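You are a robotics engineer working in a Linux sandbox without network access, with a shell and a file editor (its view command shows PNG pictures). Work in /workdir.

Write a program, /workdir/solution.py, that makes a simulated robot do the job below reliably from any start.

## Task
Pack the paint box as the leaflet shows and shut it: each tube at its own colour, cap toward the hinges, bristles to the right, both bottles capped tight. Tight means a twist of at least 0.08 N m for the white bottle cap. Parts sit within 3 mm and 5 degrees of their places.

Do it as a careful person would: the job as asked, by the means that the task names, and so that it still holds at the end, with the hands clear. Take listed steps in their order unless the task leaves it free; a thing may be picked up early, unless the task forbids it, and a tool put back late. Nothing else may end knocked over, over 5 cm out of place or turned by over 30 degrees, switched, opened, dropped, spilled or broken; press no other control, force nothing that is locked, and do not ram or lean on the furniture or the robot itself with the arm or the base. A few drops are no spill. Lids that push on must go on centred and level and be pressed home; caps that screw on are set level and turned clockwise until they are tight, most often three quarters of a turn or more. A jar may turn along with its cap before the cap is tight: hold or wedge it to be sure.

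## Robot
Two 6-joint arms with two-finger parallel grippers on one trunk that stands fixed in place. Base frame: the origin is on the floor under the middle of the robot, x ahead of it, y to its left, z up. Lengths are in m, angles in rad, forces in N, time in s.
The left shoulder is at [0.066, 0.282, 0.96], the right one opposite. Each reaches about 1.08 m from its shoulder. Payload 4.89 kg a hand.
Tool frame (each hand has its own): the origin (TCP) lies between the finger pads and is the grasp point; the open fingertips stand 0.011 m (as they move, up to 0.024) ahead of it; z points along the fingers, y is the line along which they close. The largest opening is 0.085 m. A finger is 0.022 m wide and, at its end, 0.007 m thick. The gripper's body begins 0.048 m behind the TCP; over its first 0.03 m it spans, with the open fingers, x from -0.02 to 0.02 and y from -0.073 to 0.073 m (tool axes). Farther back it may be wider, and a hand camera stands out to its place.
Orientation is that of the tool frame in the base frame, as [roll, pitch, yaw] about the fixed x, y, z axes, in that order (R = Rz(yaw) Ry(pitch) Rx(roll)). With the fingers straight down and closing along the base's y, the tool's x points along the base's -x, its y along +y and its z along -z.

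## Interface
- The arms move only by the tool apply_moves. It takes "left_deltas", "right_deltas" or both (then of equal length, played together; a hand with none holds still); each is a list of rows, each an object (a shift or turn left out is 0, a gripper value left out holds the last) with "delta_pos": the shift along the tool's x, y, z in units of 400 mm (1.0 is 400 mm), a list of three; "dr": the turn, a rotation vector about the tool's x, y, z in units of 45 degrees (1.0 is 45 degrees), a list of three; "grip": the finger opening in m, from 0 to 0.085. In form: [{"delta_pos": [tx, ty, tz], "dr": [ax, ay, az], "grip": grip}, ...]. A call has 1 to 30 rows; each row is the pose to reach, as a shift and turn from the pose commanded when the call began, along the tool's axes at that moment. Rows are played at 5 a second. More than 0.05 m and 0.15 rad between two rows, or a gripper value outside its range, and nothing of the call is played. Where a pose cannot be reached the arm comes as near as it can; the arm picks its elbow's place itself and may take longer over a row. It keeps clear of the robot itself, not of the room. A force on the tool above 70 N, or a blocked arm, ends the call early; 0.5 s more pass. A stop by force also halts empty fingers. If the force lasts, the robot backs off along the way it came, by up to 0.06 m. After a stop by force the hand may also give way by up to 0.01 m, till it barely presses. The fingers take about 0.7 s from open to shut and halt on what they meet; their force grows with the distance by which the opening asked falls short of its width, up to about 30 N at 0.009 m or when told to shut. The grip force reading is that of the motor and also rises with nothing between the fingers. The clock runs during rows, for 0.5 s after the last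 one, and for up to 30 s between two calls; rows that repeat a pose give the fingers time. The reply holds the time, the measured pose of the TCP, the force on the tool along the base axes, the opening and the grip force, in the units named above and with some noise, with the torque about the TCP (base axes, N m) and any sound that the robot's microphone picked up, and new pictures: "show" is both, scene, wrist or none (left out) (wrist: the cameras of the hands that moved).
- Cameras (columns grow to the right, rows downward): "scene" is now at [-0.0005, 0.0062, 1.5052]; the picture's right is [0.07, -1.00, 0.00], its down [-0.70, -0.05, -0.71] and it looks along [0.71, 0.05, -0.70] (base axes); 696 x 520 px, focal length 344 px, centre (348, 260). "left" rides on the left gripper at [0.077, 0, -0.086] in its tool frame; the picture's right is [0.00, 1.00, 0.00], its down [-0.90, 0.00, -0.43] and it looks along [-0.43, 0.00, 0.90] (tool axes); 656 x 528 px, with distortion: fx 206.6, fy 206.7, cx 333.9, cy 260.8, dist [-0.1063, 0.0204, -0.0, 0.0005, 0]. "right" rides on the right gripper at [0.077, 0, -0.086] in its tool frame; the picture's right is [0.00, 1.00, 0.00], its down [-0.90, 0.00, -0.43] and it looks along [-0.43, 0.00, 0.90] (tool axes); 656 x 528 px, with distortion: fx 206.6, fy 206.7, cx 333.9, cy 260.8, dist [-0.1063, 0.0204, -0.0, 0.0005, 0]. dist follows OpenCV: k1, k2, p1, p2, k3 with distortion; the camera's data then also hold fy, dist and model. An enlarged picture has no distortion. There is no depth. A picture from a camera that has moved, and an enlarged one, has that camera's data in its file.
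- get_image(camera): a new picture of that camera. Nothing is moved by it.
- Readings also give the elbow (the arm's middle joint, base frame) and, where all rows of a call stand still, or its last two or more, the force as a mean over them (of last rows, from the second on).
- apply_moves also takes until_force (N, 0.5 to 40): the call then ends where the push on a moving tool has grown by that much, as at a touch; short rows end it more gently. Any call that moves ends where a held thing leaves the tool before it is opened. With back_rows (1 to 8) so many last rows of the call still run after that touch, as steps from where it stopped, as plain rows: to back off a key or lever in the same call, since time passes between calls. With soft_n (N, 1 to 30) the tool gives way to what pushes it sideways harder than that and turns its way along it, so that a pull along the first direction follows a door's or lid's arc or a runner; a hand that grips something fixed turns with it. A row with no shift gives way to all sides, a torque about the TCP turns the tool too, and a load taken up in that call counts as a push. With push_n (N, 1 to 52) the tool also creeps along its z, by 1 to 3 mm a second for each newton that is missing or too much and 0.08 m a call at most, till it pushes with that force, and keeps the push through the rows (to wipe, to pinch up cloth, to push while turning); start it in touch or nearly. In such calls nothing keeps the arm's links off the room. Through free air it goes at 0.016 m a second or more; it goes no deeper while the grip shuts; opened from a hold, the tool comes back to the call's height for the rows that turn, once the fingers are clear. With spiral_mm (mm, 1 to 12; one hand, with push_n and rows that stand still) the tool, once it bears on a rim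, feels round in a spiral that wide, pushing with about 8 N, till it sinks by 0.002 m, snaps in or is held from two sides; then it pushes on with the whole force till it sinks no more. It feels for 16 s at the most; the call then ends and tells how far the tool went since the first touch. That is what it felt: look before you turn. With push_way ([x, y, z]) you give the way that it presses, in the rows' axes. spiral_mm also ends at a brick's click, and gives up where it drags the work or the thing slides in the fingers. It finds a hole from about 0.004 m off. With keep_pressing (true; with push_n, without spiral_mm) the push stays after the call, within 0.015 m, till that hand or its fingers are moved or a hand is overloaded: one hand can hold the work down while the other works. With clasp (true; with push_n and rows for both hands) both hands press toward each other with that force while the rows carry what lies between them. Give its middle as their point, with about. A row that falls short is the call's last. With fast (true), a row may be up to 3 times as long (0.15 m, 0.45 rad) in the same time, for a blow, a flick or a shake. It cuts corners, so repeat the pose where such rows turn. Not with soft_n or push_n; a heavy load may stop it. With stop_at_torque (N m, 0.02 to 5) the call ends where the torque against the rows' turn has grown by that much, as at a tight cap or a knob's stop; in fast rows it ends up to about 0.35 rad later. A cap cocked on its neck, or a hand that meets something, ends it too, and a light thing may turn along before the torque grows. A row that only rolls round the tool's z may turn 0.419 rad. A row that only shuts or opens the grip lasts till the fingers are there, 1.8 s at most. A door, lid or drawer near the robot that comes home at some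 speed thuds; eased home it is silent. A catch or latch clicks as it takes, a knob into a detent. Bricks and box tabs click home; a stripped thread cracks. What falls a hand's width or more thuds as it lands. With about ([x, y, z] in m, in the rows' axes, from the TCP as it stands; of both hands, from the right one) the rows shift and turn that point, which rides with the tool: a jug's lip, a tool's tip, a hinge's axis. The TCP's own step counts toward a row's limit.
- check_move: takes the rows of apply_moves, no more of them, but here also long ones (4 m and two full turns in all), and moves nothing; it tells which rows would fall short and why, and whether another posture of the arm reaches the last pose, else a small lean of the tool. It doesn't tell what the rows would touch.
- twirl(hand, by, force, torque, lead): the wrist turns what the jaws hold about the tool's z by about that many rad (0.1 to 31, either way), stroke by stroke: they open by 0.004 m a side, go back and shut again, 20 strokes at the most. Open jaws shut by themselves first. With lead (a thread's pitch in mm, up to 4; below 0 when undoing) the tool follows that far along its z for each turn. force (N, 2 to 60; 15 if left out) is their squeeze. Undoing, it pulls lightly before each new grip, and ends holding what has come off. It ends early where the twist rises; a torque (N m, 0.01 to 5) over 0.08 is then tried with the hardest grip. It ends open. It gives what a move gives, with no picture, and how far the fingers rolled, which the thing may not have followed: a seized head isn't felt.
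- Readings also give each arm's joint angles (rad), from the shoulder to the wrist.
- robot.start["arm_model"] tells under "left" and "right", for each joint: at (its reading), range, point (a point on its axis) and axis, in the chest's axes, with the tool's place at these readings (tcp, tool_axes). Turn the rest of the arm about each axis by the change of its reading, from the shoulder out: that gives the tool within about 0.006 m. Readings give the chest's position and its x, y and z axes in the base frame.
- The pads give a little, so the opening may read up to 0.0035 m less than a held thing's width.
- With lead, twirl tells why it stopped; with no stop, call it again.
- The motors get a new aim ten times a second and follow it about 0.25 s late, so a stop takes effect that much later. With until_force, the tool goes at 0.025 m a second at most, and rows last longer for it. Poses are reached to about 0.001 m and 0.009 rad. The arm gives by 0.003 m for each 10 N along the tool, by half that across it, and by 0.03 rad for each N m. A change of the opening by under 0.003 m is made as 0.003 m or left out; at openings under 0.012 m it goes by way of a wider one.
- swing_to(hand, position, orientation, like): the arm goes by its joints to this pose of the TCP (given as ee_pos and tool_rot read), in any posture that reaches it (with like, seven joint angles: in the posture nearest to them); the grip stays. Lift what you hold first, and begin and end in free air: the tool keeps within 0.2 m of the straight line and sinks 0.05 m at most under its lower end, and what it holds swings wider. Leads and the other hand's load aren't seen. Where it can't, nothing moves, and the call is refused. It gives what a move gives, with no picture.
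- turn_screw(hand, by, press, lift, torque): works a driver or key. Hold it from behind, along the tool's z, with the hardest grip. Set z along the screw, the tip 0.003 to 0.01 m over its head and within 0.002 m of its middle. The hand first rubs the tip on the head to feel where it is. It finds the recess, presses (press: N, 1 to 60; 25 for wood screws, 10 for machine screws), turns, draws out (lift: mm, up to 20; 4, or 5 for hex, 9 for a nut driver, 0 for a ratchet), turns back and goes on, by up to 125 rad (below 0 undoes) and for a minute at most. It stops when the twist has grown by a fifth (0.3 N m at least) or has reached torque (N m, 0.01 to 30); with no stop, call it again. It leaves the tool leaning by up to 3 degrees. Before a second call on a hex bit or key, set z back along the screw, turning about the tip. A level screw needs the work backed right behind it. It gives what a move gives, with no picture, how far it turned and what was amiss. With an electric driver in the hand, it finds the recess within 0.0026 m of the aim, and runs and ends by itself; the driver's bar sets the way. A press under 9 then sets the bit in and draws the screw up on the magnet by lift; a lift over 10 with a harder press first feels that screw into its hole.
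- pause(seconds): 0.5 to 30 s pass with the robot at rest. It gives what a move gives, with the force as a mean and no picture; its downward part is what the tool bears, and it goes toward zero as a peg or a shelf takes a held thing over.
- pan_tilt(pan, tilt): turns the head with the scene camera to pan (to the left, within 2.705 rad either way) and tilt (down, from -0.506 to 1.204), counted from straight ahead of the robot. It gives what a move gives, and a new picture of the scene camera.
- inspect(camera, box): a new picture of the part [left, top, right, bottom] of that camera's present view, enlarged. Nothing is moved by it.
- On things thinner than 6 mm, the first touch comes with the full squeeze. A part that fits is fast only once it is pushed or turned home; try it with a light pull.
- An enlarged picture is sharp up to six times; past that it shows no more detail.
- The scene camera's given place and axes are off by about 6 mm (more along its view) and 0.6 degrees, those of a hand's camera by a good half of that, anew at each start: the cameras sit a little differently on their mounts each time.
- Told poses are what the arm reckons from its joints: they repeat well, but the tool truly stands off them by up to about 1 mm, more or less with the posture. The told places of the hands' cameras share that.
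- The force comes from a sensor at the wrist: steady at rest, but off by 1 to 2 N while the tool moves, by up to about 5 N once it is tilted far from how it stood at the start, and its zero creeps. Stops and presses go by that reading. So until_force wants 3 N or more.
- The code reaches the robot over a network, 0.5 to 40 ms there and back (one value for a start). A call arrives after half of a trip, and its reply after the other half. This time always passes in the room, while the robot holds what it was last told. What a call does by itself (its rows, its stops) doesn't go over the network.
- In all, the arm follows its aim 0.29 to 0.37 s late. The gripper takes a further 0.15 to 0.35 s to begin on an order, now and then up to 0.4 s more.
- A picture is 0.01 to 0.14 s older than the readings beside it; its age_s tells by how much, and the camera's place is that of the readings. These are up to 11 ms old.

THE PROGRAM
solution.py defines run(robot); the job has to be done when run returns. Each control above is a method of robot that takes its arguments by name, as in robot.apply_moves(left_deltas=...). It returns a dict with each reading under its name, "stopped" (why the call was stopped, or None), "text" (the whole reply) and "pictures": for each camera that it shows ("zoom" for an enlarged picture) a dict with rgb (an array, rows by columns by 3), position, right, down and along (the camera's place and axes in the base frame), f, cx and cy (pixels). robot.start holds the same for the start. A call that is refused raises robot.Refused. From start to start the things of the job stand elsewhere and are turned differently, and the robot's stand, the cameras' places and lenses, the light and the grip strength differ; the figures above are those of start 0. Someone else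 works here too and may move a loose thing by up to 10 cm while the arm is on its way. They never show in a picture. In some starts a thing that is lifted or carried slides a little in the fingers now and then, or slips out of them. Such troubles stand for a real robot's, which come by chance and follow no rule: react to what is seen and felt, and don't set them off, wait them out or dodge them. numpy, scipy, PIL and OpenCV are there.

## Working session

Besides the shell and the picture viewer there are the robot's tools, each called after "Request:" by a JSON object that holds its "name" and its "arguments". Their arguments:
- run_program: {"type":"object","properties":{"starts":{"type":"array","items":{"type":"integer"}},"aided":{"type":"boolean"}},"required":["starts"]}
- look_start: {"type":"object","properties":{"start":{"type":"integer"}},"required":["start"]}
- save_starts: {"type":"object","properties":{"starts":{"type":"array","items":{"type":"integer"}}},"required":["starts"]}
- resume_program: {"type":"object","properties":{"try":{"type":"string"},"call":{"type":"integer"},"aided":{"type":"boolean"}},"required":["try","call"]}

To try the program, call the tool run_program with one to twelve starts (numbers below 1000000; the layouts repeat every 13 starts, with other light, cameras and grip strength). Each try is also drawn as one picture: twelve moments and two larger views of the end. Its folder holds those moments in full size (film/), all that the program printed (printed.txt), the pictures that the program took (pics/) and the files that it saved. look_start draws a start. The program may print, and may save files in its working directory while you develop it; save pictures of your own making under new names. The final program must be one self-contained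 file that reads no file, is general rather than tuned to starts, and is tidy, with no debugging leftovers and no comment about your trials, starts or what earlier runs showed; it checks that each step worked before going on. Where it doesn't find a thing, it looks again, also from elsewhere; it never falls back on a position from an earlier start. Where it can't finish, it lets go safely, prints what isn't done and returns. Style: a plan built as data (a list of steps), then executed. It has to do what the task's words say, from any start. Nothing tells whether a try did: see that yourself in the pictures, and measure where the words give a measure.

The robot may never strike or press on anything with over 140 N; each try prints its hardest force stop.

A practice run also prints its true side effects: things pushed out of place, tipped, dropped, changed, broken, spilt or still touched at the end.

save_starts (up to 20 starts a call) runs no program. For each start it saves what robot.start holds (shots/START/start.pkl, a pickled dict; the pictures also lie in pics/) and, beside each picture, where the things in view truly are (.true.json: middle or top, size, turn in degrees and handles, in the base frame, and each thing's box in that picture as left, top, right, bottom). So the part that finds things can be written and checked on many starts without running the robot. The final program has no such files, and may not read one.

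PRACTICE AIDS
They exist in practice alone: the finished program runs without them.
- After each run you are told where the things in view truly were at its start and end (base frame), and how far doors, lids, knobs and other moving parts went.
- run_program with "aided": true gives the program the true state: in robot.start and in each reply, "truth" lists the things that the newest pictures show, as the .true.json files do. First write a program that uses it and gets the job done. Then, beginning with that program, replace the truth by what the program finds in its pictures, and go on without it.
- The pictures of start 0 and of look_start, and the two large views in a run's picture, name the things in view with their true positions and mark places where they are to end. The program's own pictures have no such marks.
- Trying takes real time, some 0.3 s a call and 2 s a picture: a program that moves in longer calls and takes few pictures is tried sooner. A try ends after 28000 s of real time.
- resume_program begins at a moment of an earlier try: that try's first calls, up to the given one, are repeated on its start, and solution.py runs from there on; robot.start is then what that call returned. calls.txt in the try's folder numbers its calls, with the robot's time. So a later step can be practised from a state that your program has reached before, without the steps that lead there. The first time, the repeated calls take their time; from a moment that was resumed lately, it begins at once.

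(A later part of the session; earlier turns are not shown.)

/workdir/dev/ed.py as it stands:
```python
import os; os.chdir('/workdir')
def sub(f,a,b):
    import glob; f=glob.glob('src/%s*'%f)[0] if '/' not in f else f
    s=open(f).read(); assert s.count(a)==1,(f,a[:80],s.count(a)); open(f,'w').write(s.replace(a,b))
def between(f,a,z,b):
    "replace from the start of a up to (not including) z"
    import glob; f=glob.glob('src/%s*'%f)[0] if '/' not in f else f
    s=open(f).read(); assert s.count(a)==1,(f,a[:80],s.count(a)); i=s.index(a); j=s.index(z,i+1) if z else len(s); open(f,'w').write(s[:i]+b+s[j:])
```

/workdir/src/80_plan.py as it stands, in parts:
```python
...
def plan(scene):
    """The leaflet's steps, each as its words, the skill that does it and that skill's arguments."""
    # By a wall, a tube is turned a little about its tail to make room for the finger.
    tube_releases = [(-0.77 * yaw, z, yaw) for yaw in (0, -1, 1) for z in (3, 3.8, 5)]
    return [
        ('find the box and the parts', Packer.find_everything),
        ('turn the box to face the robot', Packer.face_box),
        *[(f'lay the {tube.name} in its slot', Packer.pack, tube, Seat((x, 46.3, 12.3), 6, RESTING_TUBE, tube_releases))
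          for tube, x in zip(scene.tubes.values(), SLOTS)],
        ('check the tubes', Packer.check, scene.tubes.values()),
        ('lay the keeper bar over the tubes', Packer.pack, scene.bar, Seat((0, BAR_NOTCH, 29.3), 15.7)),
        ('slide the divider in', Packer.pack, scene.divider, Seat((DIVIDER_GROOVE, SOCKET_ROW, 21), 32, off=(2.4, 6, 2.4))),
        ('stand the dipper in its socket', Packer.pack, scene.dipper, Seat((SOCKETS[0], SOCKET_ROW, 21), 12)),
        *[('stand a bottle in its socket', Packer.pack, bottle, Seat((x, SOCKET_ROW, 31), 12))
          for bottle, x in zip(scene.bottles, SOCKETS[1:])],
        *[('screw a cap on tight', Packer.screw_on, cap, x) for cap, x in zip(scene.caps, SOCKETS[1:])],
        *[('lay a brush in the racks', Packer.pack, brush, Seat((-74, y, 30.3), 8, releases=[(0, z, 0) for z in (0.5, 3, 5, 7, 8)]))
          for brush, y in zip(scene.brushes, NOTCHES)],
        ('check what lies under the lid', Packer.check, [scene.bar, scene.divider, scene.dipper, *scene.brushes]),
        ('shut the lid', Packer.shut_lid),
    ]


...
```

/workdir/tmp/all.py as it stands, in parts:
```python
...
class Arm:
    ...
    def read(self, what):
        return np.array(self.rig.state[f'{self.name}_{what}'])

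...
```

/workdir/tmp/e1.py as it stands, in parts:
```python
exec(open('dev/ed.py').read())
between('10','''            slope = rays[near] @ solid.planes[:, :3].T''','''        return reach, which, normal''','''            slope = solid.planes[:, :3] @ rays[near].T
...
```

```bash
cd /workdir && python3 - <<'EOF'
exec(open('dev/ed.py').read())
sub('80', "for z in (3, 3.8, 5)]", "for z in (3.6, 4.3, 5)]")
EOF
grep -n "tube_releases =" src/80_plan.py; cat dev/t89.py; cat dev/build.sh; cat dev/hooks.py | head -120
```

```text
8:    tube_releases = [(-0.77 * yaw, z, yaw) for yaw in (0, -1, 1) for z in (3.6, 4.3, 5)]
exec(open('dev/t79.py').read().split("if __name__")[0])
for run in ('039_start53','039_start65','039_start66','039_start69','039_start70','039_start75'):
  for step in (2,9,17):
    pk=snap(run,step); S=pk.scene; st=plan(S); st=[s for s in st if 'check' not in s[0]][step]
    h=Route(S,pk.rig.arms,st[2],st[3].stations(S.box)).holds()
    print(run,st[2].name,[tell(x) for x in h or []], h and dv(inv(st[3].pose)@inv(S.box)@h[-1].station.pose))
cd /workdir; cat src/*.py dev/hooks.py "$@" > solution.py; python -c "import ast;ast.parse(open('/workdir/solution.py').read())"


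# ================= dev hooks
import pickle, time, sys, traceback
np.set_printoptions(precision=1, suppress=True, linewidth=200)
LOG = open('log.txt', 'w'); COUNT = [0, 0]; RIG = []
def log(*a):
    print('%5.0f/%d' % (RIG[0].state['time'] if RIG else 0, COUNT[1]), *a, file=LOG, flush=True)
def show(T): return np.r_[T[:3, 3] * 1000, Rotation.from_matrix(T[:3, :3]).as_euler('xyz', degrees=True)].round(1)
def dev(T): s = six_of(T); return np.r_[s[:3] * 1000, s[3:] / DEG].round(1)
def tell(h):
    y, l = yaw_and_lean(h.tool); return '%s%s(%.2f,%.2f) y%.0f l%.0f/%.0f o%.0f c%.1f' % (h.arm.name[0], '^' * h.station.airborne, *h.tool[:2, 3], y / DEG, *(l / DEG), (h.opening - h.grip.width) / MM, h.cost)
def wrap(cls, name, after=None, before=None):
    old = getattr(cls, name, None)
    if old is None: return
    def new(self, *a, **k):
        memo = before(self, *a, **k) if before else None
        r = old(self, *a, **k)
        if after: after(self, r, memo, *a, **k)
        return r
    setattr(cls, name, new)
def _call(self, r, m, control, **k):
    COUNT[1] += 1
    if not RIG: RIG.append(self)
    extra = [l for l in r['text'].split('\n') if l and not l.startswith(('left', 'right', 'time', 'chest', 'head', 'hardest press', 'stops so far'))]
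    if extra and control != 'inspect': log('   >', control, ' | '.join(extra).replace('; the commanded pose now lies on the row\'s line, as far along as the tool got', '').replace('the force on the tool changed by as much as was asked', 'touch')[:200])
wrap(Rig, 'call', _call)
TRUTH = []
def vs_truth(part):
    c = [np.array(a['centre']) for a in TRUTH if a['name'].split()[-1] == part.name.split()[-1]]
    if not c or part.pose is None: return ''
    return 'err %s' % min(((part.pose[:3, 3] - p) * 1000 for p in c), key=np.linalg.norm).round(1)
def camera_pose(picture):
    return pose(picture['position'], Rotation.from_matrix(np.stack([picture['right'], picture['down'], picture['along']], axis=1)).as_matrix())
def _look(self, v, m, *a, **k):
    COUNT[0] += 1; v.n = COUNT[0]; TRUTH[:] = self.rig.state.get('truth') or []
    pickle.dump(dict(jpg=cv2.imencode('.jpg', v.rgb, [1, 97])[1], f=v.f, cx=v.centre[0] + .5, cy=v.centre[1] + .5, tool=v.tool, mount=self.mount, width=self.width, arm=self.name, other=(self.other.pose, self.other.width), truth=list(TRUTH), grey=self.grey, in_hand=self.in_hand, held=self.held and PK[0].scene.parts.index(self.held),
                     scene=dict(table=PK[0].scene.table, bench=PK[0].scene.bench, box=PK[0].scene.box, lid=PK[0].scene.lid, poses=[p.pose for p in PK[0].scene.parts])), open('v%03d.pkl' % v.n, 'wb'))
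wrap(Arm, 'look', _look)
PK = []
wrap(Packer, '__init__', lambda self, *a: PK.append(self))
wrap(Route, 'holds', lambda self, r, t0: log('route', self.part.name, '%.0fs' % (time.process_time() - t0), ' | '.join(tell(h) for h in r or [])), lambda self: time.process_time())
GR = []
wrap(Scene, 'grade', lambda self, r, m, *a: GR.append(round(r * 100)))
SU = []; _support = support
def support(*a): r = _support(*a); SU.append(round(r * 100)); return r
wrap(Scene, 'settled', lambda self, r, m, views, part, T: log('  settled v%d' % COUNT[0], part.name, GR[-3:], dev(inv(T) @ r[1])))
wrap(Watcher, 'sight', lambda self, r, m, arm, part, *a: TRUTH and log('   ', vs_truth(part)))
wrap(Arm, 'press', lambda self, r, m, T, f: log('  press', (self.pose - T)[:3, 3] * 1000, self.read('force'), self.read('wrist_torque')))
wrap(Scene, 'find_near', lambda self, r, m, views, part, *a: log('  find_near v%d' % COUNT[0], part.name, sorted(GR[-20:])[-4:], part.pose is not None and show(part.pose), vs_truth(part)))
wrap(Scene, 'find_parts', lambda self, r, old, *a: log('  found v%d' % COUNT[0], *[(p.name, p.pose is not None and show(p.pose)[:3].round().tolist()) for p in old] if len(old) < 6 else ['missing', [p.name for p in old if p.pose is None]]), lambda self, *a: [p for p in self.parts if p.pose is None])
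wrap(Scene, 'refit_box', lambda self, r, old, *a: log('  box v%d' % COUNT[0], r, dev(inv(old) @ self.box)), lambda self, *a: self.box)
wrap(Watcher, 'check_load', lambda self, r, old, arm, *a: log('  load v%d' % COUNT[0], SU[-2:], np.r_[(arm.in_hand - old)[:3, 3] * 1000, dev(arm.in_hand @ inv(old))[3:]], vs_truth(arm.held)), lambda self, arm, *a: arm.in_hand)
wrap(Arm, 'jaws', lambda self, r, m, o: log('  jaws %.1f -> %.1f' % (o / MM, self.width / MM), self.read('gripper_force'), self.read('force')))
wrap(Arm, 'feel', lambda self, r, m, T, *a, **k: log('  feel %.1f' % (r * 1000), (self.pose - T)[:3, 3] * 1000, self.read('force')))
wrap(Handler, 'is_seated', lambda self, r, m, part, seat: part.pose is not None and not any(a.held for a in self.rig.arms) and self.scene.in_box(part.pose) and log('seated', part.name, r, GR[-1:], show(inv(seat.pose) @ inv(self.scene.box) @ part.pose), vs_truth(part)))
wrap(Packer, 'slide_box', lambda self, r, m, boxes: log('  slid', show(inv(self.scene.bench) @ self.scene.box)))
wrap(Route, 'drag', lambda self, r, m: log('  drag', r and (r[0].name, show(r[1]), r[2] * 1000)))
wrap(Arm, 'play', lambda self, r, m, poses, *a, **k: not self.held and self.width > .055 and self.read('gripper_force') > 12 and log('  play', self.width, self.read('force'), self.read('wrist_torque'), show(inv(PK[0].scene.bench) @ PK[0].scene.box)[[0, 1, 5]]))
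_ti = Trouble.__init__
def _trouble(self, *a): _ti(self, *a); log('TROUBLE', *a, GR[-2:], SU[-2:])
Trouble.__init__ = _trouble
def snapshot(pk, i):
    S = pk.scene
    pickle.dump(dict(step=i, call=COUNT[1], table=S.table, bench=S.bench, box=S.box, lid=S.lid, greys=[a.grey for a in pk.rig.arms], poses=[p.pose for p in S.parts], arms=[(a.aim, a.mount, a.held and S.parts.index(a.held), a.in_hand, a.held_width) for a in pk.rig.arms],
                     state={k: v for k, v in pk.rig.state.items() if k != 'pictures'}, lenses={k: {**v, 'rgb': v['rgb'].shape} for k, v in pk.rig.lenses.items()}), open('s%02d.pkl' % i, 'wb'))
RESUME = None
_plan0 = plan
def plan(scene):
    def logged(i, words, action):
        def f(pk, *a):
            snapshot(pk, i); log('== step', i, words); return action(pk, *a)
        return f
    steps = [(w, logged(i, w, act), *a) for i, (w, act, *a) in enumerate(_plan0(scene))]
    for w, act, *a in steps:
        if len(a) == 2 and isinstance(a[1], Seat): a[0].seat = a[1]
    return steps[RESUME['step']:RESUME.get('stop')] if RESUME else steps
_pinit = Packer.__init__
def _resumed(self, robot):
    if RESUME:
        class R:
            start = {**RESUME['state'], 'pictures': {k: {**v, 'rgb': np.zeros(v['rgb'], np.uint8)} for k, v in RESUME['lenses'].items()}}
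            def __getattr__(s, n): return getattr(robot, n)
        _pinit(self, R()); S = self.scene; COUNT[1] = RESUME['call']
        S.bench, S.box, S.lid = (RESUME[k] for k in ('bench', 'box', 'lid')); S.table = RESUME.get('table', S.bench); S.table_seen = True
        for a, g in zip(self.rig.arms, RESUME.get('greys') or [RESUME['grey']] * 2): a.grey = g
        for p, T in zip(S.parts, RESUME['poses']): p.pose = T
        for a, (aim, mount, held, in_hand, w) in zip(self.rig.arms, RESUME['arms']):
            a.aim, a.mount, a.held, a.in_hand, a.held_width = aim, mount, None if held is None else S.parts[held], in_hand, w
    else: _pinit(self, robot)
Packer.__init__ = _resumed
wrap(Scene,'refit_lid',lambda self,r,m,*a: log('  lid v%d'%COUNT[0], round(self.lid/DEG,2), SU[-3:]))
wrap(Scene,'find_table',lambda self,r,m,*a: log('  table', self.table_seen, SU[-4:], show(self.table)[[0,1,5]], show(self.bench)[[0,1,5]]))
wrap(Handler, 'shows_seated', lambda self, r, m, views, part: len(views) > 1 and log('  shows', part.name, r, GR[-1:]))
```

```bash
cd /workdir && cat src/10_geom.py src/20_hand.py src/40_kin.py
```

```text
"""Pack the paint box as its leaflet shows, and shut it.

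Things are found by fitting their shapes to the pictures of the hand cameras. Grasps are chosen by
reach and clearance, and every step is checked by eye and by feel before the next one begins.
Shapes are written in mm; everything else is in m and rad, and poses are 4 x 4 matrices.
"""
import copy
import functools
import heapq
import itertools

import cv2
import numpy as np
from scipy.optimize import linear_sum_assignment
from scipy.spatial import ConvexHull
from scipy.spatial.transform import Rotation

MM = 0.001
DEG = np.pi / 180
UP = np.array([0.0, 0.0, 1.0])


# ---------------------------------------------------------------------------------- geometry

def pose(position=(0, 0, 0), axes=np.eye(3)):
    T = np.eye(4)
    T[:3, :3], T[:3, 3] = axes, position
    return T


def shift(x=0.0, y=0.0, z=0.0):
    return pose((x, y, z))


def turn(axis, angle):
    return pose(axes=Rotation.from_euler(axis, angle).as_matrix())


def nudge(six):
    """The pose of a shift followed by a rotation vector."""
    return pose(six[:3], Rotation.from_rotvec(six[3:6]).as_matrix())


def six_of(T):
    return np.r_[T[:3, 3], Rotation.from_matrix(T[:3, :3]).as_rotvec()]


def inv(T):
    return pose(-T[:3, :3].T @ T[:3, 3], T[:3, :3].T)


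def apply(T, points):
    return np.asarray(points) @ T[:3, :3].T + T[:3, 3]


def unit(v):
    return v / np.maximum(np.linalg.norm(v, axis=-1, keepdims=True), 1e-12)


def gap(A, B):
    """Distance and angle between two poses."""
    six = six_of(inv(A) @ B)
    return np.linalg.norm(six[:3]), np.linalg.norm(six[3:])


def heading(T):
    return np.arctan2(T[1, 0], T[0, 0])


def levelled(T, height):
    return pose((*T[:2, 3], height)) @ turn('z', heading(T))


class Solid:
    """A convex body of one colour, given by its corners in mm."""

    def __init__(self, corners, colour=None):
        hull = ConvexHull(np.asarray(corners, float) * MM)
        self.corners, self.colour = hull.points[hull.vertices], colour
        self.planes = hull.equations[np.unique(hull.equations.round(6), axis=0, return_index=True)[1]]
        self.edges = []
        for face, others in enumerate(hull.neighbors):
            for corner, other in enumerate(others):
                normals = hull.equations[[face, other], :3]
                if other > face and normals[0] @ normals[1] < 0.99999:
                    self.edges.append(np.r_[hull.points[np.delete(hull.simplices[face], corner)], normals])


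def block(xs, ys, zs, colour=None):
    return Solid(list(itertools.product(xs, ys, zs)), colour)


def ring(axis, at, half_a, half_b=None, sides=24):
    """The corners of an ellipse round an axis (0, 1 or 2), at a place along that axis."""
    angles = np.arange(sides) * 2 * np.pi / sides
    flat = np.c_[half_a * np.cos(angles), (half_a if half_b is None else half_b) * np.sin(angles)]
    return np.insert(flat, axis, at, axis=1)


def lathe(axis, colour, *sections):
    return Solid(np.vstack([ring(axis, *section) for section in sections]), colour)


def spread(start, end, spacing):
    count = max(1, int(round(np.linalg.norm(end - start) / spacing)))
    return start + (end - start) * ((np.arange(count) + 0.5) / count)[:, None]


class Shape:
    """A rigid thing made of convex solids, with sample points along its edges."""

    def __init__(self, solids, spacing=2 * MM):
        self.solids = solids
        self.corners = np.vstack([solid.corners for solid in solids])
        self.low = np.array([solid.corners.min(0) for solid in solids])
        self.high = np.array([solid.corners.max(0) for solid in solids])
        rows = [np.r_[point, unit(edge[1] - edge[0]), edge[2], edge[3], index]
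                for index, solid in enumerate(solids) for edge in solid.edges
                for point in spread(edge[0], edge[1], spacing)]
        self.points, self.tangents, self.side_a, self.side_b, owner = np.split(np.array(rows), [3, 6, 9, 12], axis=1)
        self.owner = owner[:, 0].astype(int)
        self.crease = np.sum(self.side_a * self.side_b, axis=1) < np.cos(28 * DEG)

    def cast(self, eye, rays):
        """For rays from one point: how far along each the shape is met, on which solid, and its normal there."""
        reach, which, normal = np.full(len(rays), np.inf), np.full(len(rays), -1), np.zeros((len(rays), 3))
        middles = (self.low + self.high) / 2 - eye
        spare = np.sum(middles ** 2 - (self.high - self.low) ** 2 / 4, axis=1)
        passing = np.maximum(middles @ unit(rays).T, 0) ** 2 > spare[:, None]
        for index in np.flatnonzero(passing.any(1)):
            solid, near = self.solids[index], np.flatnonzero(passing[index])
            slope = solid.planes[:, :3] @ rays[near].T
            slope[np.abs(slope) < 1e-12] = 1e-12
            at = -(solid.planes[:, :3] @ eye + solid.planes[:, 3])[:, None] / slope
            entries = np.where(slope < 0, at, -np.inf)
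            enter, leave = entries.max(0), np.where(slope > 0, at, np.inf).min(0)
            met = (enter < leave) & (enter > 0) & (enter < reach[near])
            reach[near[met]], which[near[met]] = enter[met], index
            normal[near[met]] = solid.planes[entries[:, met].argmax(0), :3]
        return reach, which, normal

    def clearance(self, points, limit):
        """About how far the nearest of the points is outside the shape (negative inside), up to a limit."""
        points = points[np.all((points > self.low.min(0) - limit) & (points < self.high.max(0) + limit), axis=1)]
        if len(points) == 0:
            return limit
        near = np.all((self.high > points.min(0) - limit) & (self.low < points.max(0) + limit), axis=1)
        planes = [self.solids[index].planes for index in np.flatnonzero(near)]
        return min([limit] + [(p[:, :3] @ points.T + p[:, 3:]).max(0).min() for p in planes])


def room(shape, T, things, limit=0.02, least=0.0):
    """About how much room is left between a shape and other things, told only between a least value and a limit."""
    for other, U in things:
        between = inv(U) @ T
        corners = apply(between, shape.corners)
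        if np.all(corners.max(0) > other.low.min(0) - limit) and np.all(corners.min(0) < other.high.max(0) + limit):
            limit = other.clearance(apply(between, shape.points), limit) if limit > least else limit
            limit = shape.clearance(apply(inv(between), other.points), limit) if limit > least else limit
    return limit


# ---------------------------------------------------------------------------------- the hand

OPEN = 0.085
MOUNT = pose((0.077, 0, -0.086)) @ turn('y', -25.5 * DEG) @ turn('z', 90 * DEG)
PAD = ((11, -37.2), (11, -3.1), (8.8, 0))
BACKING = [(7.5, out, z) for out, z in ((6, -3), (13.5, -7), (13.5, -45), (6, -45))]


def tip_ahead(width):
    """How far the fingertips stand ahead of the TCP at an opening."""
    return np.sqrt(0.05715 ** 2 - (width / 2 - 0.006) ** 2) - 0.0325


def finger_solids(width, profile, colour=None):
    """A solid on each finger, from (half breadth, distance out from the pad's face, height over its tip)."""
    half, tip = width / 2 / MM, tip_ahead(width) / MM
    return [Solid([(s * x, side * (half + out), tip + z) for s in (-1, 1) for x, out, z in profile], colour)
            for side in (-1, 1)]


@functools.lru_cache(maxsize=None)
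def pad_shape(opening):
    """The finger ends as their camera sees them, at an opening in mm."""
    layers = [([(x, out, z) for x, z in PAD for out in outs], colour)
              for outs, colour in (((0.15, 1.7), 'skin'), ((1.7, 6.85), 'pad'))] + [(BACKING, 'backing')]
    return Shape([solid for layer in layers for solid in finger_solids(opening * MM, *layer)], spacing=1 * MM)


@functools.lru_cache(maxsize=None)
def hand_shape(opening):
    """The gripper with its camera, at an opening in mm."""
    width = opening * MM
    solids = finger_solids(width, [(x, out, z) for x, z in PAD for out in (0, 6.7)]) + finger_solids(width, BACKING)
    half, tip, knuckle = opening / 2, tip_ahead(width) / MM, min(68.5, 62.5 + opening / 8)
    outer = [(half + out, tip + z) for out, z in ((0, -37), (14, -37.5), (26.5, -42.5), (30.5, -45.5))]
    links = ((13.5, outer + [(knuckle, -60 - opening / 4), (knuckle, -80), (38, -90)]),
             (19.5, [(half, tip - 36), (half + 13.5, tip - 36), (22, -85), (6, -85)]))
    solids += [Solid([(s * breadth, side * y, z) for s in (-1, 1) for y, z in corners])
               for breadth, corners in links for side in (-1, 1)]
    solids += [block((-20, 20), (-43, 43), (-100, -48)), lathe(2, None, (-95, 39), (-165, 39)),
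               block((30, 103), (-18, 18), (-118, -84)), block((-58, -30), (-18, 18), (-124, -84))]
    return Shape(solids, spacing=3 * MM)


@functools.lru_cache(maxsize=None)
def finger_screen(opening):
    """What of the gripper hides things from its own camera, at an opening in mm."""
    width = opening * MM
    solids = finger_solids(width, [(12, out, z) for out in (-0.8, 15.5) for z in (1, -45)])
    solids += finger_solids(width, [(21, -1, -33), (21, 38, -33), (21, 3 - opening / 2, -80), (21, 75 - opening / 2, -80)])
    return Shape(solids + [block((-24, 24), (-75, 75), (-70, -44))], spacing=1)


def tool_pose(position, yaw=0.0, lean=(0.0, 0.0)):
    """Fingers down, turned by yaw, then leant by a level rotation vector."""
    return pose(position, Rotation.from_rotvec([*lean, 0]).as_matrix() @ turn('z', yaw)[:3, :3] @ np.diag([-1.0, 1, -1]))


def yaw_and_lean(T):
    axis = np.cross(-UP, T[:3, 2])
    lean = unit(axis) * np.arctan2(np.linalg.norm(axis), -T[2, 2])
    upright = Rotation.from_rotvec(-lean).as_matrix() @ T[:3, :3]
    return np.arctan2(-upright[0, 1], upright[1, 1]), lean[:2]


class Grip:
    """A way to hold a thing: the tool's pose in the thing's frame, and the thing's width there."""

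    def __init__(self, T, width, cost):
        self.pose, self.width, self.cost = T, width, cost

    def centred(self, T):
        """A thing's pose in the tool's frame, after the closing fingers have brought it to their middle."""
        return shift(y=-(T @ self.pose)[1, 3]) @ T


def pinch(centre, width, depth, frame=np.eye(4), leans=range(-60, 61, 10), rolls=(0,), cost=0.0):
    """Grips on a point of a thing (in mm), with the pads reaching a depth beyond that point.

    The fingers come down the frame's z and close along its y; they lean about y and roll about x, in degrees.
    """
    grips = []
    for lean, roll in itertools.product(leans, rolls):
        sin, cos, aside = abs(np.sin(lean * DEG)), np.cos(lean * DEG), np.clip(-lean / 5, -5, 5)
        bite = max(2.5, (depth + sin * abs(aside) - max(sin * x + cos * z for x, z in PAD)) / cos)
        T = pose(np.array(centre) * MM) @ frame @ tool_pose((0, 0, 0)) @ turn('x', roll * DEG) @ turn('y', lean * DEG)
        grips.append(Grip(T @ shift(-aside * MM, 0, bite * MM - tip_ahead(width * MM)), width * MM, cost + abs(roll) / 40))
    return grips


# ---------------------------------------------------------------------------------- the arms' reach

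class Linkage:
    """An arm's joints for poses of its tool, with the elbow up and the wrist turned outward."""

    def __init__(self, model, chest):
        points, axes = np.array(model['point']), np.array(model['axis'])
        self.base, across = points[0] + chest, axes[1]

        def planar(v):
            return np.linalg.norm(v - across * (v @ across))

        self.upper, self.fore = planar(points[3] - points[1]), planar(points[4] - points[3])
        wrist = points[6] + axes[6] * ((points[5] - points[6]) @ axes[6])
        self.offset = (wrist - points[0]) @ across
        self.knuckle = planar(wrist - points[4])
        self.tool = np.linalg.norm(wrist - model['tcp'])

    def solve(self, T):
        """For one pose or many: the reach to spare (negative where a joint forbids it), the wrist's roll,
        and the line of the links from the elbow to the gripper."""
        x, y, z, tcp = (T[..., :3, column] for column in range(4))
        wrist = tcp - self.tool * z
        flat = np.linalg.norm(wrist[..., :2] - self.base[:2], axis=-1)
        pan = np.arctan2(wrist[..., 1] - self.base[1], wrist[..., 0] - self.base[0])
        pan = pan - np.arcsin(self.offset / np.maximum(flat, 0.2))
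        across = np.stack([-np.sin(pan), np.cos(pan), 0 * pan], axis=-1)
        outward = unit(np.cross(z, across))
        joint = wrist - self.offset * across - self.knuckle * outward
        length = np.linalg.norm(joint - self.base, axis=-1, keepdims=True)
        way = (joint - self.base) / length
        along = np.clip((self.upper ** 2 - self.fore ** 2 + length ** 2) / (2 * length), 0, self.upper)
        elbow = self.base + way * along + np.cross(way, across) * np.sqrt(self.upper ** 2 - along ** 2)
        roll = np.arctan2(np.sum(outward * y, axis=-1), -np.sum(outward * x, axis=-1))
        allowed = (flat > 0.3) & (np.abs(roll) < 2.88) & (np.abs(np.sum(z * across, axis=-1)) < 0.93)
        housing = joint + self.offset * across
        links = np.stack([elbow - 0.025 * across, joint - 0.025 * across, housing, housing - 0.02 * outward, wrist, tcp - 0.2 * z], axis=-2)
        return np.where(allowed, self.upper + self.fore - length[..., 0], -1.0), roll, links
```

```bash
cd /workdir && cat src/30_vision.py src/35_search.py
```

```text
# ---------------------------------------------------------------------------------- pictures

def tints(rgb):
    """Colours as brightness, red over green and green over blue, all as logarithms."""
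    return np.log(rgb.astype(np.float32) + 10) @ np.float32([[0.35, 1, 0], [0.45, -1, 1], [0.2, 0, -1]])


def grey_of(views):
    """How a camera shows grey, told by its views of the table, on which little is less red or yellow than the mat."""
    seen = np.vstack([tints(view.smooth[::2, ::2]).reshape(-1, 3) for view in views])
    return np.float32([np.median(seen[:, 0]) + 0.14, *np.percentile(seen[:, 1:], 12, axis=0)])


class View:
    """An enlarged picture with its camera, that camera's grey, and what hides things in it."""

    def __init__(self, picture, camera, screens=(), grey=None):
        self.rgb, self.camera, self.screens, self.grey = picture['rgb'], camera, list(screens), grey
        self.f, self.centre = picture['f'], np.array([picture['cx'], picture['cy']]) - 0.5
        self.size = np.array(self.rgb.shape[1::-1])
        self.smooth = cv2.GaussianBlur(self.rgb, (0, 0), 0.8)
        self.tones = cv2.GaussianBlur(np.sqrt(self.rgb.astype(np.float32) + 4), (0, 0), 0.9)

    def project(self, points, camera=None):
        local = apply(inv(self.camera if camera is None else camera), points)
        return local[..., :2] / np.maximum(local[..., 2:], 1e-3) * self.f + self.centre

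    def rays(self, pixels):
        flat = (np.asarray(pixels, float) - self.centre) / self.f
        return np.concatenate([flat, np.ones_like(flat[..., :1])], axis=-1) @ self.camera[:3, :3].T

    def lift(self, pixels, height):
        """Where the rays through these pixels come down to a height."""
        rays = self.rays(pixels)
        return self.camera[:3, 3] + rays * (height - self.camera[2, 3]) / np.minimum(rays[..., 2:], -1e-3)

    def inside(self, pixels, border=3):
        return np.all((pixels > border) & (pixels < self.size - 1 - border), axis=-1)

    def among(self, things):
        """The same view, with these shapes as further screens."""
        view = copy.copy(self)
        view.screens = self.screens + list(things)
        return view

    def open_to(self, points):
        """Which points are in the picture and behind none of its screens."""
        free = self.inside(self.project(points))
        for shape, T in self.screens:
            if free.any():
                eye = apply(inv(T), self.camera[:3, 3])
                free[free] = shape.cast(eye, apply(inv(T), points[free]) - eye)[0] > 0.997
        return free

    def uncovered(self, things):
        """A mask of the picture that is 0 at its border and on and just round these shapes, and 1 elsewhere."""
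        mask = np.ones(self.rgb.shape[:2], np.uint8)
        for shape, T in things:
            for solid in shape.solids:
                corners = np.clip(self.project(apply(T, solid.corners)), -9000, 9000)
                cv2.fillConvexPoly(mask, cv2.convexHull(np.int32(corners.round())), 0)
        return cv2.erode(mask, np.ones((5, 5)), borderValue=0)


def sample(image, pixels):
    pixels = pixels.astype(np.float32)
    return cv2.remap(image, pixels[..., 0], pixels[..., 1], cv2.INTER_LINEAR, borderMode=cv2.BORDER_REPLICATE)


def outline(view, shape, T, most=1200):
    """The edge points of a shape that should show in a view: their indices, pixels, normals in the picture and worth.

    A crease is worth less than a silhouette, and nothing if it is too close to one to be told from it.
    """
    eye = apply(inv(T), view.camera[:3, 3])
    rays = shape.points - eye
    face_a, face_b = np.sum(rays * shape.side_a, axis=1) < 0, np.sum(rays * shape.side_b, axis=1) < 0
    index = np.flatnonzero((face_a != face_b) | (face_a & shape.crease))
    index = index[view.inside(view.project(apply(T, shape.points[index])))]
    index = index[::1 + len(index) // (3 * most)]
    if len(index) == 0:
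        return index, np.zeros((0, 2)), np.zeros((0, 2)), np.zeros(0)
    rays, across = rays[index], unit(np.cross(rays[index], shape.tangents[index]))
    length = np.linalg.norm(rays, axis=1)
    beside = [rays + across * step for size in (0.25 * MM, 3.5 * length[:, None] / view.f) for step in (size, -size)]
    reach, which, normal = (np.stack(np.split(found, 4)) for found in shape.cast(eye, np.vstack(beside)))
    depth = (np.minimum(reach[:2], 9) - 1) * length
    colours = np.array([solid.colour for solid in shape.solids] + ['nothing'])[which]
    crease = (colours[0] != colours[1]) | (np.sum(normal[0] * normal[1], axis=1) < 0.88)
    silhouette = np.abs(depth[0] - depth[1]) > 3 * MM
    keep = (depth.min(0) > -2.5 * MM) & (depth.max(0) > -0.6 * MM) & (silhouette | crease & (which.min(0) >= 0))
    if keep.any():
        keep[keep] = view.open_to(apply(T, shape.points[index[keep]]))
    index = index[keep]
    pixels = view.project(apply(T, shape.points[index]))
    along = unit(view.project(apply(T, shape.points[index] + shape.tangents[index] * MM)) - pixels)
    return index, pixels, along[:, ::-1] * (1, -1), np.where(silhouette, 1.0, 0.6)[keep]


def evened(shape, index, worth):
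    """The worth of edge points, raised for those that run in a direction in which few do."""
    ways = np.abs(shape.tangents[index]).argmax(1)
    return worth / np.sqrt(np.bincount(ways, worth)[ways])


def match(view, shape, T, reach):
    """Pair a shape's edge points with the nearest clear edges of a view, up to `reach` m away."""
    index, pixels, normals, worth = outline(view, shape, T)
    if len(index) == 0:
        return index, pixels, normals, worth, worth
    depth = apply(inv(view.camera) @ T, shape.points[index])[:, 2]
    span = max(2.5, reach * view.f / np.median(depth))
    steps = np.arange(-np.ceil(span) - 2, np.ceil(span) + 3)
    line = pixels[:, None] + steps[:, None] * normals[:, None]
    aside = normals[:, None, ::-1] * (1.5, -1.5)
    tones = (sample(view.tones, line) + sample(view.tones, line + aside) + sample(view.tones, line - aside)) / 3
    slope = np.linalg.norm(tones[:, 2:] - tones[:, :-2], axis=2) / 2
    peak = (slope[:, 1:-1] >= slope[:, :-2]) & (slope[:, 1:-1] > slope[:, 2:])
    merit = peak * np.sqrt(slope[:, 1:-1]) * np.exp(-0.7 * (steps[2:-2] / span) ** 2)
    best, rows = merit.argmax(1) + 1, np.arange(len(index))
    before, top, after = (slope[rows, best + k] for k in (-1, 0, 1))
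    offset = steps[best + 1] + np.clip(0.5 * (before - after) / np.minimum(before - 2 * top + after, -1e-6), -1, 1)
    strength = top ** 2 / (top ** 2 + 0.25 ** 2) * (merit.max(1) > 0)
    return index, pixels + offset[:, None] * normals, normals, worth, strength


def likeliest(views, shape, T, frame, spans, faint=1):
    """The pose near T at which a shape's outline meets the most edges, within spans along and about a frame's axes.

    An edge counts half where its squared contrast is `faint`.
    """
    lever = np.linalg.norm(apply(inv(frame) @ T, shape.corners), axis=1).max()
    steps = np.repeat([0.6 * MM, 0.8 * MM / lever], 3)
    counts = np.minimum(np.array(spans) // steps, 16 if np.count_nonzero(spans) > 2 else 90).astype(int)
    grid = np.array(list(itertools.product(*[np.linspace(-1, 1, 2 * count + 1) * (count > 0) for count in counts])))
    turns, shifts = Rotation.from_rotvec(grid[:, 3:] * spans[3:]).as_matrix(), grid[:, None, :3] * spans[:3]
    score = np.zeros(len(grid))
    for view in views:
        index, _, normals, worth = outline(view, shape, T)
        if len(index):
            worth, few = evened(shape, index, worth), slice(None, None, 1 + len(index) // 160)
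            points = apply(inv(frame) @ T, shape.points[index[few]])
            across = normals[few] * max(1.0, 0.4 * MM * view.f / gap(view.camera, T)[0])
            for rows in np.array_split(np.arange(len(grid)), 1 + len(grid) // 500):
                pixels = view.project(points @ turns[rows].transpose(0, 2, 1) + shifts[rows], inv(frame) @ view.camera)
                rise = sample(view.tones, pixels + across) - sample(view.tones, pixels - across)
                rise = np.einsum('ijk,ijk->ij', rise, rise)
                score[rows] += rise / (rise + faint) @ worth[few]
    best = np.argmax(score * (1 - 0.06 * np.sum(grid ** 2, axis=1)) - 1e-9 * np.abs(grid).sum(1))
    return frame @ nudge(grid[best] * spans) @ inv(frame) @ T


def sight_planes(view, shape, T, reach):
    """A shape's edge points, the planes through the camera and the edges seen near them, and their weights."""
    index, pixels, normals, worth, strength = match(view, shape, T, reach)
    planes = unit(np.c_[normals, -np.sum(normals * (pixels - view.centre), axis=1) / view.f])
    return shape.points[index], planes, worth * strength


def robust_step(slopes, misses, weights, reach, x, doubt):
    """One Gauss-Newton step that pays little heed to edges far off, with x held to zero within its doubt."""
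    weights = weights / (1 + (misses / (0.5 * reach)) ** 2) ** 2 / (0.6 * MM) ** 2
    stiffness = slopes.T @ (slopes * weights[:, None]) + np.diag(np.square(doubt, dtype=float) ** -1)
    return x - np.linalg.solve(stiffness, slopes.T @ (misses * weights) + x / np.square(doubt))


def fit(views, shape, T, doubt, reach, axes=np.eye(3)):
    """The pose near T at which a shape's outline lies on the views' edges.

    doubt tells how far T may be off along and about the given axes; edges are first sought within reach.
    """
    anchor = pose(T[:3, 3], axes)
    local, x = inv(anchor) @ T, np.zeros(6)
    for reach in np.geomspace(reach, 0.6 * MM, 2 + int(np.log(reach / (0.6 * MM)) / 0.45)):
        points, planes, levels, weights = [], [], [], []
        for view in views:
            seen, normals, weight = sight_planes(view, shape, anchor @ nudge(x) @ local, reach)
            camera = inv(anchor) @ view.camera
            points.append(apply(local, seen))
            planes.append(normals @ camera[:3, :3].T)
            levels.append(planes[-1] @ camera[:3, 3])
            weights.append(weight)
        points, planes, levels, weights = map(np.concatenate, (points, planes, levels, weights))
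        for _ in range(4):
            moved = apply(nudge(x), points)
            slopes = np.c_[planes, np.cross(moved - x[:3], planes)]
            x = robust_step(slopes, np.sum(moved * planes, axis=1) - levels, weights, reach, x, doubt)
    return anchor @ nudge(x) @ local


BOX_SPANS = [20 * MM, 20 * MM, 0, 0, 0, 2.5 * DEG]


def calibrate(views, pads, box):
    """Where a camera sits on its hand, from its views of the box and one of the finger pads."""
    fingers = pad_shape(pads.opening)
    sights = [(view, BOX.shape, 0.1, 0.01) for view in views] + [(pads, fingers, 1.0, 0.0015)]
    doubt = np.r_[0.02, 0.02, 0.001, 0.001, 0.001, 0.1, 0.004, 0.004, 0.007, 0.007, 0.007, 0.007]

    def placed(view, x):
        return view.tool if view is pads else box @ nudge(x[:6])

    def misses(x):
        return np.concatenate([np.sum(apply(inv(view.tool @ MOUNT @ nudge(x[6:])) @ placed(view, x), points) * planes, axis=1)
                               for view, points, planes, _ in pairs])

    offsets = np.mgrid[-4:5:4, -4:5:4, -12:13:4].reshape(3, -1).T * MM @ MOUNT[:3, :3].T
    trials = [fit([pads], fingers, pads.tool @ shift(*offset), [0.005] * 3 + [1e-5] * 3, 2.5 * MM) for offset in offsets]
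    seeming = max(trials, key=lambda T: support([pads], fingers, T))
    x = np.r_[np.zeros(6), six_of(inv(MOUNT) @ inv(seeming) @ pads.camera)]
    for view in views:
        view.camera = view.tool @ MOUNT @ nudge(x[6:])
    box = likeliest(views, BOX.shape, box, box, BOX_SPANS)
    for reach in np.array([5, 4, 3, 2.5, 2, 1.5, 1, 0.7, 0.6]) * MM:
        pairs = []
        for view, shape, worth, farthest in sights:
            view.camera = view.tool @ MOUNT @ nudge(x[6:])
            points, planes, weights = sight_planes(view, shape, placed(view, x), min(reach, farthest))
            pairs.append((view, points, planes, weights * worth))
        for _ in range(3):
            now = misses(x)
            slopes = np.stack([(misses(x + 1e-6 * way) - now) / 1e-6 for way in np.eye(12)], axis=1)
            x = robust_step(slopes, now, np.concatenate([pair[3] for pair in pairs]), reach, x, doubt)
    return MOUNT @ nudge(x[6:])


def surface_tints(view, shape, T, most=400):
    """The colours that a view shows on a shape's faces, with the names of the colours due there."""
    pixels = view.project(apply(T, shape.corners))
    low, high = np.maximum(pixels.min(0), 0), np.minimum(pixels.max(0), view.size)
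    if np.any(high <= low):
        return np.zeros((0, 3)), np.zeros(0, str)
    step = max(1.0, np.sqrt(np.prod(high - low) / (4 * most)))
    pixels = np.mgrid[low[0]:high[0]:step, low[1]:high[1]:step].reshape(2, -1).T
    eye, rays = view.camera[:3, 3], view.rays(pixels)
    reach, which, normal = shape.cast(apply(inv(T), eye), rays @ T[:3, :3])
    keep = (which >= 0) & (np.sum(normal * unit(rays @ T[:3, :3]), axis=1) < -0.35)
    keep[keep] = view.open_to(eye + rays[keep] * reach[keep, None])
    columns, rows = pixels[keep].round().astype(int).T
    names = np.array([solid.colour for solid in shape.solids])[which[keep]]
    outward = np.sum(normal[keep] * apply(inv(T), eye + rays[keep] * reach[keep, None]), axis=1) > 0
    return tints(view.smooth[rows, columns]) - view.grey, np.where((names == 'steel') & outward, 'mirror', names)


def edges_borne(views, shape, T, known=()):
    """The worth of each edge point that a shape should show at a pose, and from 0 to 1 how well the views show it.

    Points that fall on the outlines of known things tell nothing, and are left out.
    """
    borne = []
    for view, others in itertools.zip_longest(views, known):
        index, pixels, normals, worth, strength = match(view, shape, T, 0.6 * MM)
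        points = apply(T, shape.points[index])
        miss, scale = np.linalg.norm(view.project(points) - pixels, axis=1), view.f / gap(view.camera, T)[0]
        strength = strength / (1 + (miss / max(0.9, 0.45 * MM * scale)) ** 4)
        telling = np.ones(len(index), bool)
        if others is not None:
            apart = (view.project(points)[:, None] - others[0]) / scale
            telling = ~np.any((np.abs(normals @ others[1].T) > 0.9) & (np.linalg.norm(apart, axis=2) < 3.5 * MM)
                              & (np.abs(np.sum(apart * others[1], axis=2)) < 1.5 * MM), axis=1)
        borne.append((index[telling], worth[telling], strength[telling]))
    return map(np.concatenate, zip(*borne))


def outlines(view, things):
    """The pixels and normals of the edges that these things should show in a view."""
    return [np.vstack(column) for column in zip(*[outline(view, shape, T)[1:3] for shape, T in things])]


def support(views, shape, T, known=()):
    """From 0 to 1, how well the views show a shape's edges at a pose."""
    index, worth, strength = edges_borne(views, shape, T, known)
    worth = evened(shape, index, worth) if len(index) else worth
    return worth @ strength / (worth.sum() + 1.5)


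def explained(views, shape, T):
    """How many of the views' edges a shape explains at a pose, bold ones twice, less a fine for those that are not there."""
    _, worth, strength = edges_borne(views, shape, T)
    return worth @ (strength + strength / (6 - 5 * strength) - 0.6)


# ---------------------------------------------------------------------------------- finding things

PAINTS = {'white': (0.42, 0.03, 0.02), 'yellow': (0.05, 0.17, 1.14), 'ochre': (0, 0.28, 0.5),
          'orange': (-0.24, 0.76, 0.48), 'crimson': (-0.34, 0.78, -0.1), 'violet': (-0.36, 0.34, -0.55),
          'blue': (-0.5, -0.42, -0.48), 'umber': (-0.55, 0.25, 0.16)}
TINTS = {**PAINTS, 'mat': (-0.1, 0, 0), 'label': (0.1, 0.06, 0.07), 'black': (-1.0, 0.04, 0.01),
         'amber': (-0.75, 0.49, 0.53), 'beech': (-0.15, 0.23, 0.28), 'walnut': (-0.65, 0.27, 0.17),
         'bristle': (0.05, 0.14, 0.2), 'steel': (-0.2, 0.06, 0.08)}
EITHER = {'paint': list(PAINTS), 'mirror': ['steel', 'beech']}
BACKWARD = cv2.WARP_INVERSE_MAP | cv2.INTER_LINEAR
SHADOWS = np.float32([(0, 0, 0), (-0.45, 0.03, 0.03), (-0.85, 0.08, 0.08)])


def likeness(seen, colour):
    """From 0 to 1, how well tints (counted from grey) agree with a named colour."""
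    if colour in EITHER:
        return np.max([likeness(seen, name) for name in EITHER[colour]], axis=0)
    due = np.float32(TINTS[colour])
    slack = np.r_[0.55 if colour in ('steel', 'label', 'beech') else 0.4, 0.07 + 0.3 * np.abs(due[1:])].astype(np.float32)
    return 1 / (1 + 0.5 * np.sum(((seen - due) / slack) ** 2, axis=-1) ** 2 / 2)


def grade(views, shape, T, paint='paint', known=()):
    """From 0 to 1, how well the views bear out a shape at a pose: by its edges, and by its colours."""
    agreement = {}
    for view in views:
        seen, names = surface_tints(view, shape, T)
        shadows = SHADOWS if gap(view.camera, T)[0] < 0.24 else SHADOWS[:1]
        for name in set(names) - {'any'}:
            alike = likeness(seen[names == name] - shadows[:, None], paint if name == 'paint' else name)
            agreement.setdefault(name, []).extend(alike.max(0))
    if not agreement:
        return 0.0
    colour = np.average([np.mean(a) for a in agreement.values()], weights=[len(a) ** 0.5 for a in agreement.values()])
    return support(views, shape, T, known) * min(1.0, colour / 0.7)


@functools.lru_cache(maxsize=None)
def stencil(kind, lie):
    """What a thing shows from above: edge points with their directions, and face points with their colours."""
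    T = kind.lies[lie][0]
    blank = {'rgb': np.zeros((500, 500, 3), np.uint8), 'f': 240 * 3 / kind.radius, 'cx': 250, 'cy': 250}
    view = View(blank, pose((0, 0, 3)) @ turn('x', np.pi))
    index, _, normals, _ = outline(view, kind.shape, T)
    edges, angles = apply(T, kind.shape.points[index]), np.arctan2(-normals[:, 1], normals[:, 0])
    rays = view.rays(np.mgrid[0:500:4, 0:500:4].reshape(2, -1).T)
    reach, which, _ = kind.shape.cast(apply(inv(T), view.camera[:3, 3]), rays @ T[:3, :3])
    names = np.array([solid.colour for solid in kind.shape.solids] + ['any'])[which]
    faces = []
    for name in sorted(set(names) - {'any'}):
        points = view.camera[:3, 3] + rays[names == name] * reach[names == name, None]
        faces += [(points[i], name) for i in np.linspace(0, len(points) - 1, 16).astype(int)[2:-2]]
    groups = [np.flatnonzero((np.cos(2 * angles) > 0) == way) for way in (True, False)]
    share = (110 if kind is BOX else 44) / sum(len(group) ** 0.5 for group in groups)
    chosen = np.concatenate([group[scattered(edges[group], share * len(group) ** 0.5)] for group in groups])
    return edges[chosen], angles[chosen], faces


def scattered(points, count):
    """The indices of so many points that lie far apart."""
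    chosen, nearest = [], np.full(len(points), np.inf)
    while len(chosen) < min(count, len(points)):
        chosen.append(int(nearest.argmax()))
        nearest = np.minimum(nearest, np.linalg.norm(points - points[chosen[-1]], axis=1))
    return chosen


class Sheet:
    """A view laid flat at twice a chart's fineness, and cut down to the piece of the chart that it covers."""

    def __init__(self, view, chart):
        self.view, fine = view, chart.cell / 2
        cells = np.mgrid[:2 * chart.size[0]:8, :2 * chart.size[1]:8].reshape(2, -1).T
        covered = view.inside(view.project(np.insert(chart.low + cells * fine, 2, chart.level, axis=1)), -20)
        cells = cells[covered] if covered.any() else cells[:1]
        self.start = np.maximum(cells.min(0) - 8, 0)
        self.size = np.minimum(cells.max(0) + 8, 2 * chart.size) - self.start
        x, y = chart.low + self.start * fine
        lens = np.array([(view.f, 0, view.centre[0]), (0, view.f, view.centre[1]), (0, 0, 1)])
        self.warp = lens @ inv(view.camera)[:3] @ np.array([(0, fine, x), (fine, 0, y), (0, 0, chart.level), (0, 0, 1)])
        self.seen = self.flat(view.uncovered(view.screens))
        self.layers = dict(enumerate(self.edges(0.2 * chart.cell * view.f / (view.camera[2, 3] - chart.level))))

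    def flat(self, image):
        return cv2.warpPerspective(image, self.warp, self.size[::-1], flags=BACKWARD, borderMode=cv2.BORDER_REPLICATE)

    def edges(self, blur):
        """The layers of the edges that run in each of eight directions."""
        view, square = self.view, np.ones((3, 3))
        xx = xy = yy = 0
        for tones in cv2.split(cv2.GaussianBlur(2 * view.tones - view.tones.mean(2, keepdims=True), (0, 0), blur)):
            dx, dy = (cv2.Sobel(self.flat(tones), -1, *order, scale=1 / 8) for order in ((0, 1), (1, 0)))
            xx, xy, yy = xx + dx * dx, xy + dx * dy, yy + dy * dy
        crest = xx + yy > 0.7 * cv2.dilate(xx + yy, square)
        for c, s in np.float32([(np.cos(angle), np.sin(angle)) for angle in np.arange(8) * np.pi / 8]):
            across = np.maximum(xx * c * c + 2 * xy * c * s + yy * s * s, 0)
            clear = crest * np.maximum(np.sqrt(across) - 1.3 * np.sqrt(np.maximum(xx + yy - across, 0)), 0) ** 2
            yield np.uint8(255 * cv2.blur(cv2.dilate(clear / (clear + 0.12), square), (3, 3)))

    def raised(self, what, chart, rise):
        """A layer and the mask of what is seen, in the chart's cells, for things so far above the chart's level."""
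        if what not in self.layers:
            self.layers[what] = self.flat(np.uint8(255 * likeness(tints(self.view.smooth) - self.view.grey, what)))
        camera = self.view.camera
        scale = 1 / (1 - rise / (camera[2, 3] - chart.level))
        foot = (camera[:2, 3] - chart.low) * 2 / chart.cell * (1 - scale) - self.start
        warp = np.array([(2 * scale, 0, foot[1]), (0, 2 * scale, foot[0])])
        return [cv2.warpAffine(image, warp, chart.size[::-1], flags=BACKWARD) for image in (self.layers[what], self.seen)]


class Chart:
    """Views laid flat over a part of the table, as maps of their edges and colours at any height."""

    def __init__(self, views, low, high, cell, level=MAT_TOP + 3 * MM):
        self.views, self.low, self.cell, self.level = views, np.array(low), cell, level
        self.size = np.ceil((np.array(high) - low) / cell).astype(int)
        self.sheets, self.maps = [Sheet(view, self) for view in views], {}

    def blank_out(self, things):
        """Leave out of later searches what these shapes cover."""
        for sheet in self.sheets:
            sheet.seen *= sheet.flat(sheet.view.uncovered(things))
            sheet.layers = {way: sheet.layers[way] for way in range(8)}
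        self.maps = {}

    def map(self, what, height):
        """How strongly each cell shows an edge in one of eight directions, or a named colour, as 0 to 255."""
        step = round((height - self.level) / (2 * self.cell))
        if (what, step) not in self.maps:
            strength, seen = np.stack([sheet.raised(what, self, step * 2 * self.cell) for sheet in self.sheets], axis=1)
            self.maps[what, step] = np.uint8((strength * seen).sum(0, np.uint16) // np.maximum(seen.sum(0, np.uint16), 1))
        return self.maps[what, step]

    def gather(self, marks, T):
        """For each cell, the mean of the maps under a thing's marks if it stood there."""
        total = np.zeros(self.size, np.uint16)
        points = apply(T, [point for point, _ in marks])
        for (i, j), height, (_, what) in zip(np.round(points[:, :2] / self.cell).astype(int), points[:, 2], marks):
            rows, columns = self.size - (abs(i), abs(j))
            if rows > 0 and columns > 0:
                total[max(-i, 0):, max(-j, 0):][:rows, :columns] += self.map(what, height)[max(i, 0):, max(j, 0):][:rows, :columns]
        return total * np.float32(1 / 255 / len(marks))

    def search(self, kind, height, most, allowed=None):
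        """The likeliest poses of a kind of thing that stands on a level at that height, with their scores.

        allowed tells for an array of places whether the thing's middle may be there.
        """
        found, places = [], self.low + self.cell * np.mgrid[:self.size[0], :self.size[1]].transpose(1, 2, 0)
        for lie, (resting, fold) in enumerate(kind.lies):
            edges, angles, faces = stencil(kind, lie)
            count = int(np.ceil(2 * np.pi / fold * kind.radius / (1.5 * self.cell))) if fold else 1
            best, yaws = np.zeros(self.size, np.float32), np.zeros(self.size, np.float32)
            for yaw in np.arange(count) * 2 * np.pi / max(fold, 1) / count:
                T = shift(z=height) @ turn('z', yaw)
                ways = np.round((angles + yaw) / (np.pi / 8)).astype(int) % 8
                score = self.gather(list(zip(edges, ways.tolist())), T) * self.gather(faces, T)
                np.putmask(yaws, score > best, yaw)
                np.maximum(best, score, out=best)
            if allowed:
                best *= allowed(places)
            peaks = np.argwhere((best == cv2.dilate(best, np.ones((15, 15)))) & (best > 0.03))
            found += [(best[i, j], pose((*places[i, j], height)) @ turn('z', yaws[i, j]) @ resting)
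                      for i, j in peaks[np.argsort(-best[tuple(peaks.T)])[:most]]]
        return sorted(found, key=lambda pair: -pair[0])


def name_paints(seen, paints):
    """Which of the paints each of these tints is, no paint twice."""
    distances = np.linalg.norm((np.array(seen)[:, None] - [PAINTS[paint] for paint in paints]) * (0.4, 1, 1), axis=2)
    return [paints[index] for index in linear_sum_assignment(distances ** 2)[1]]
```

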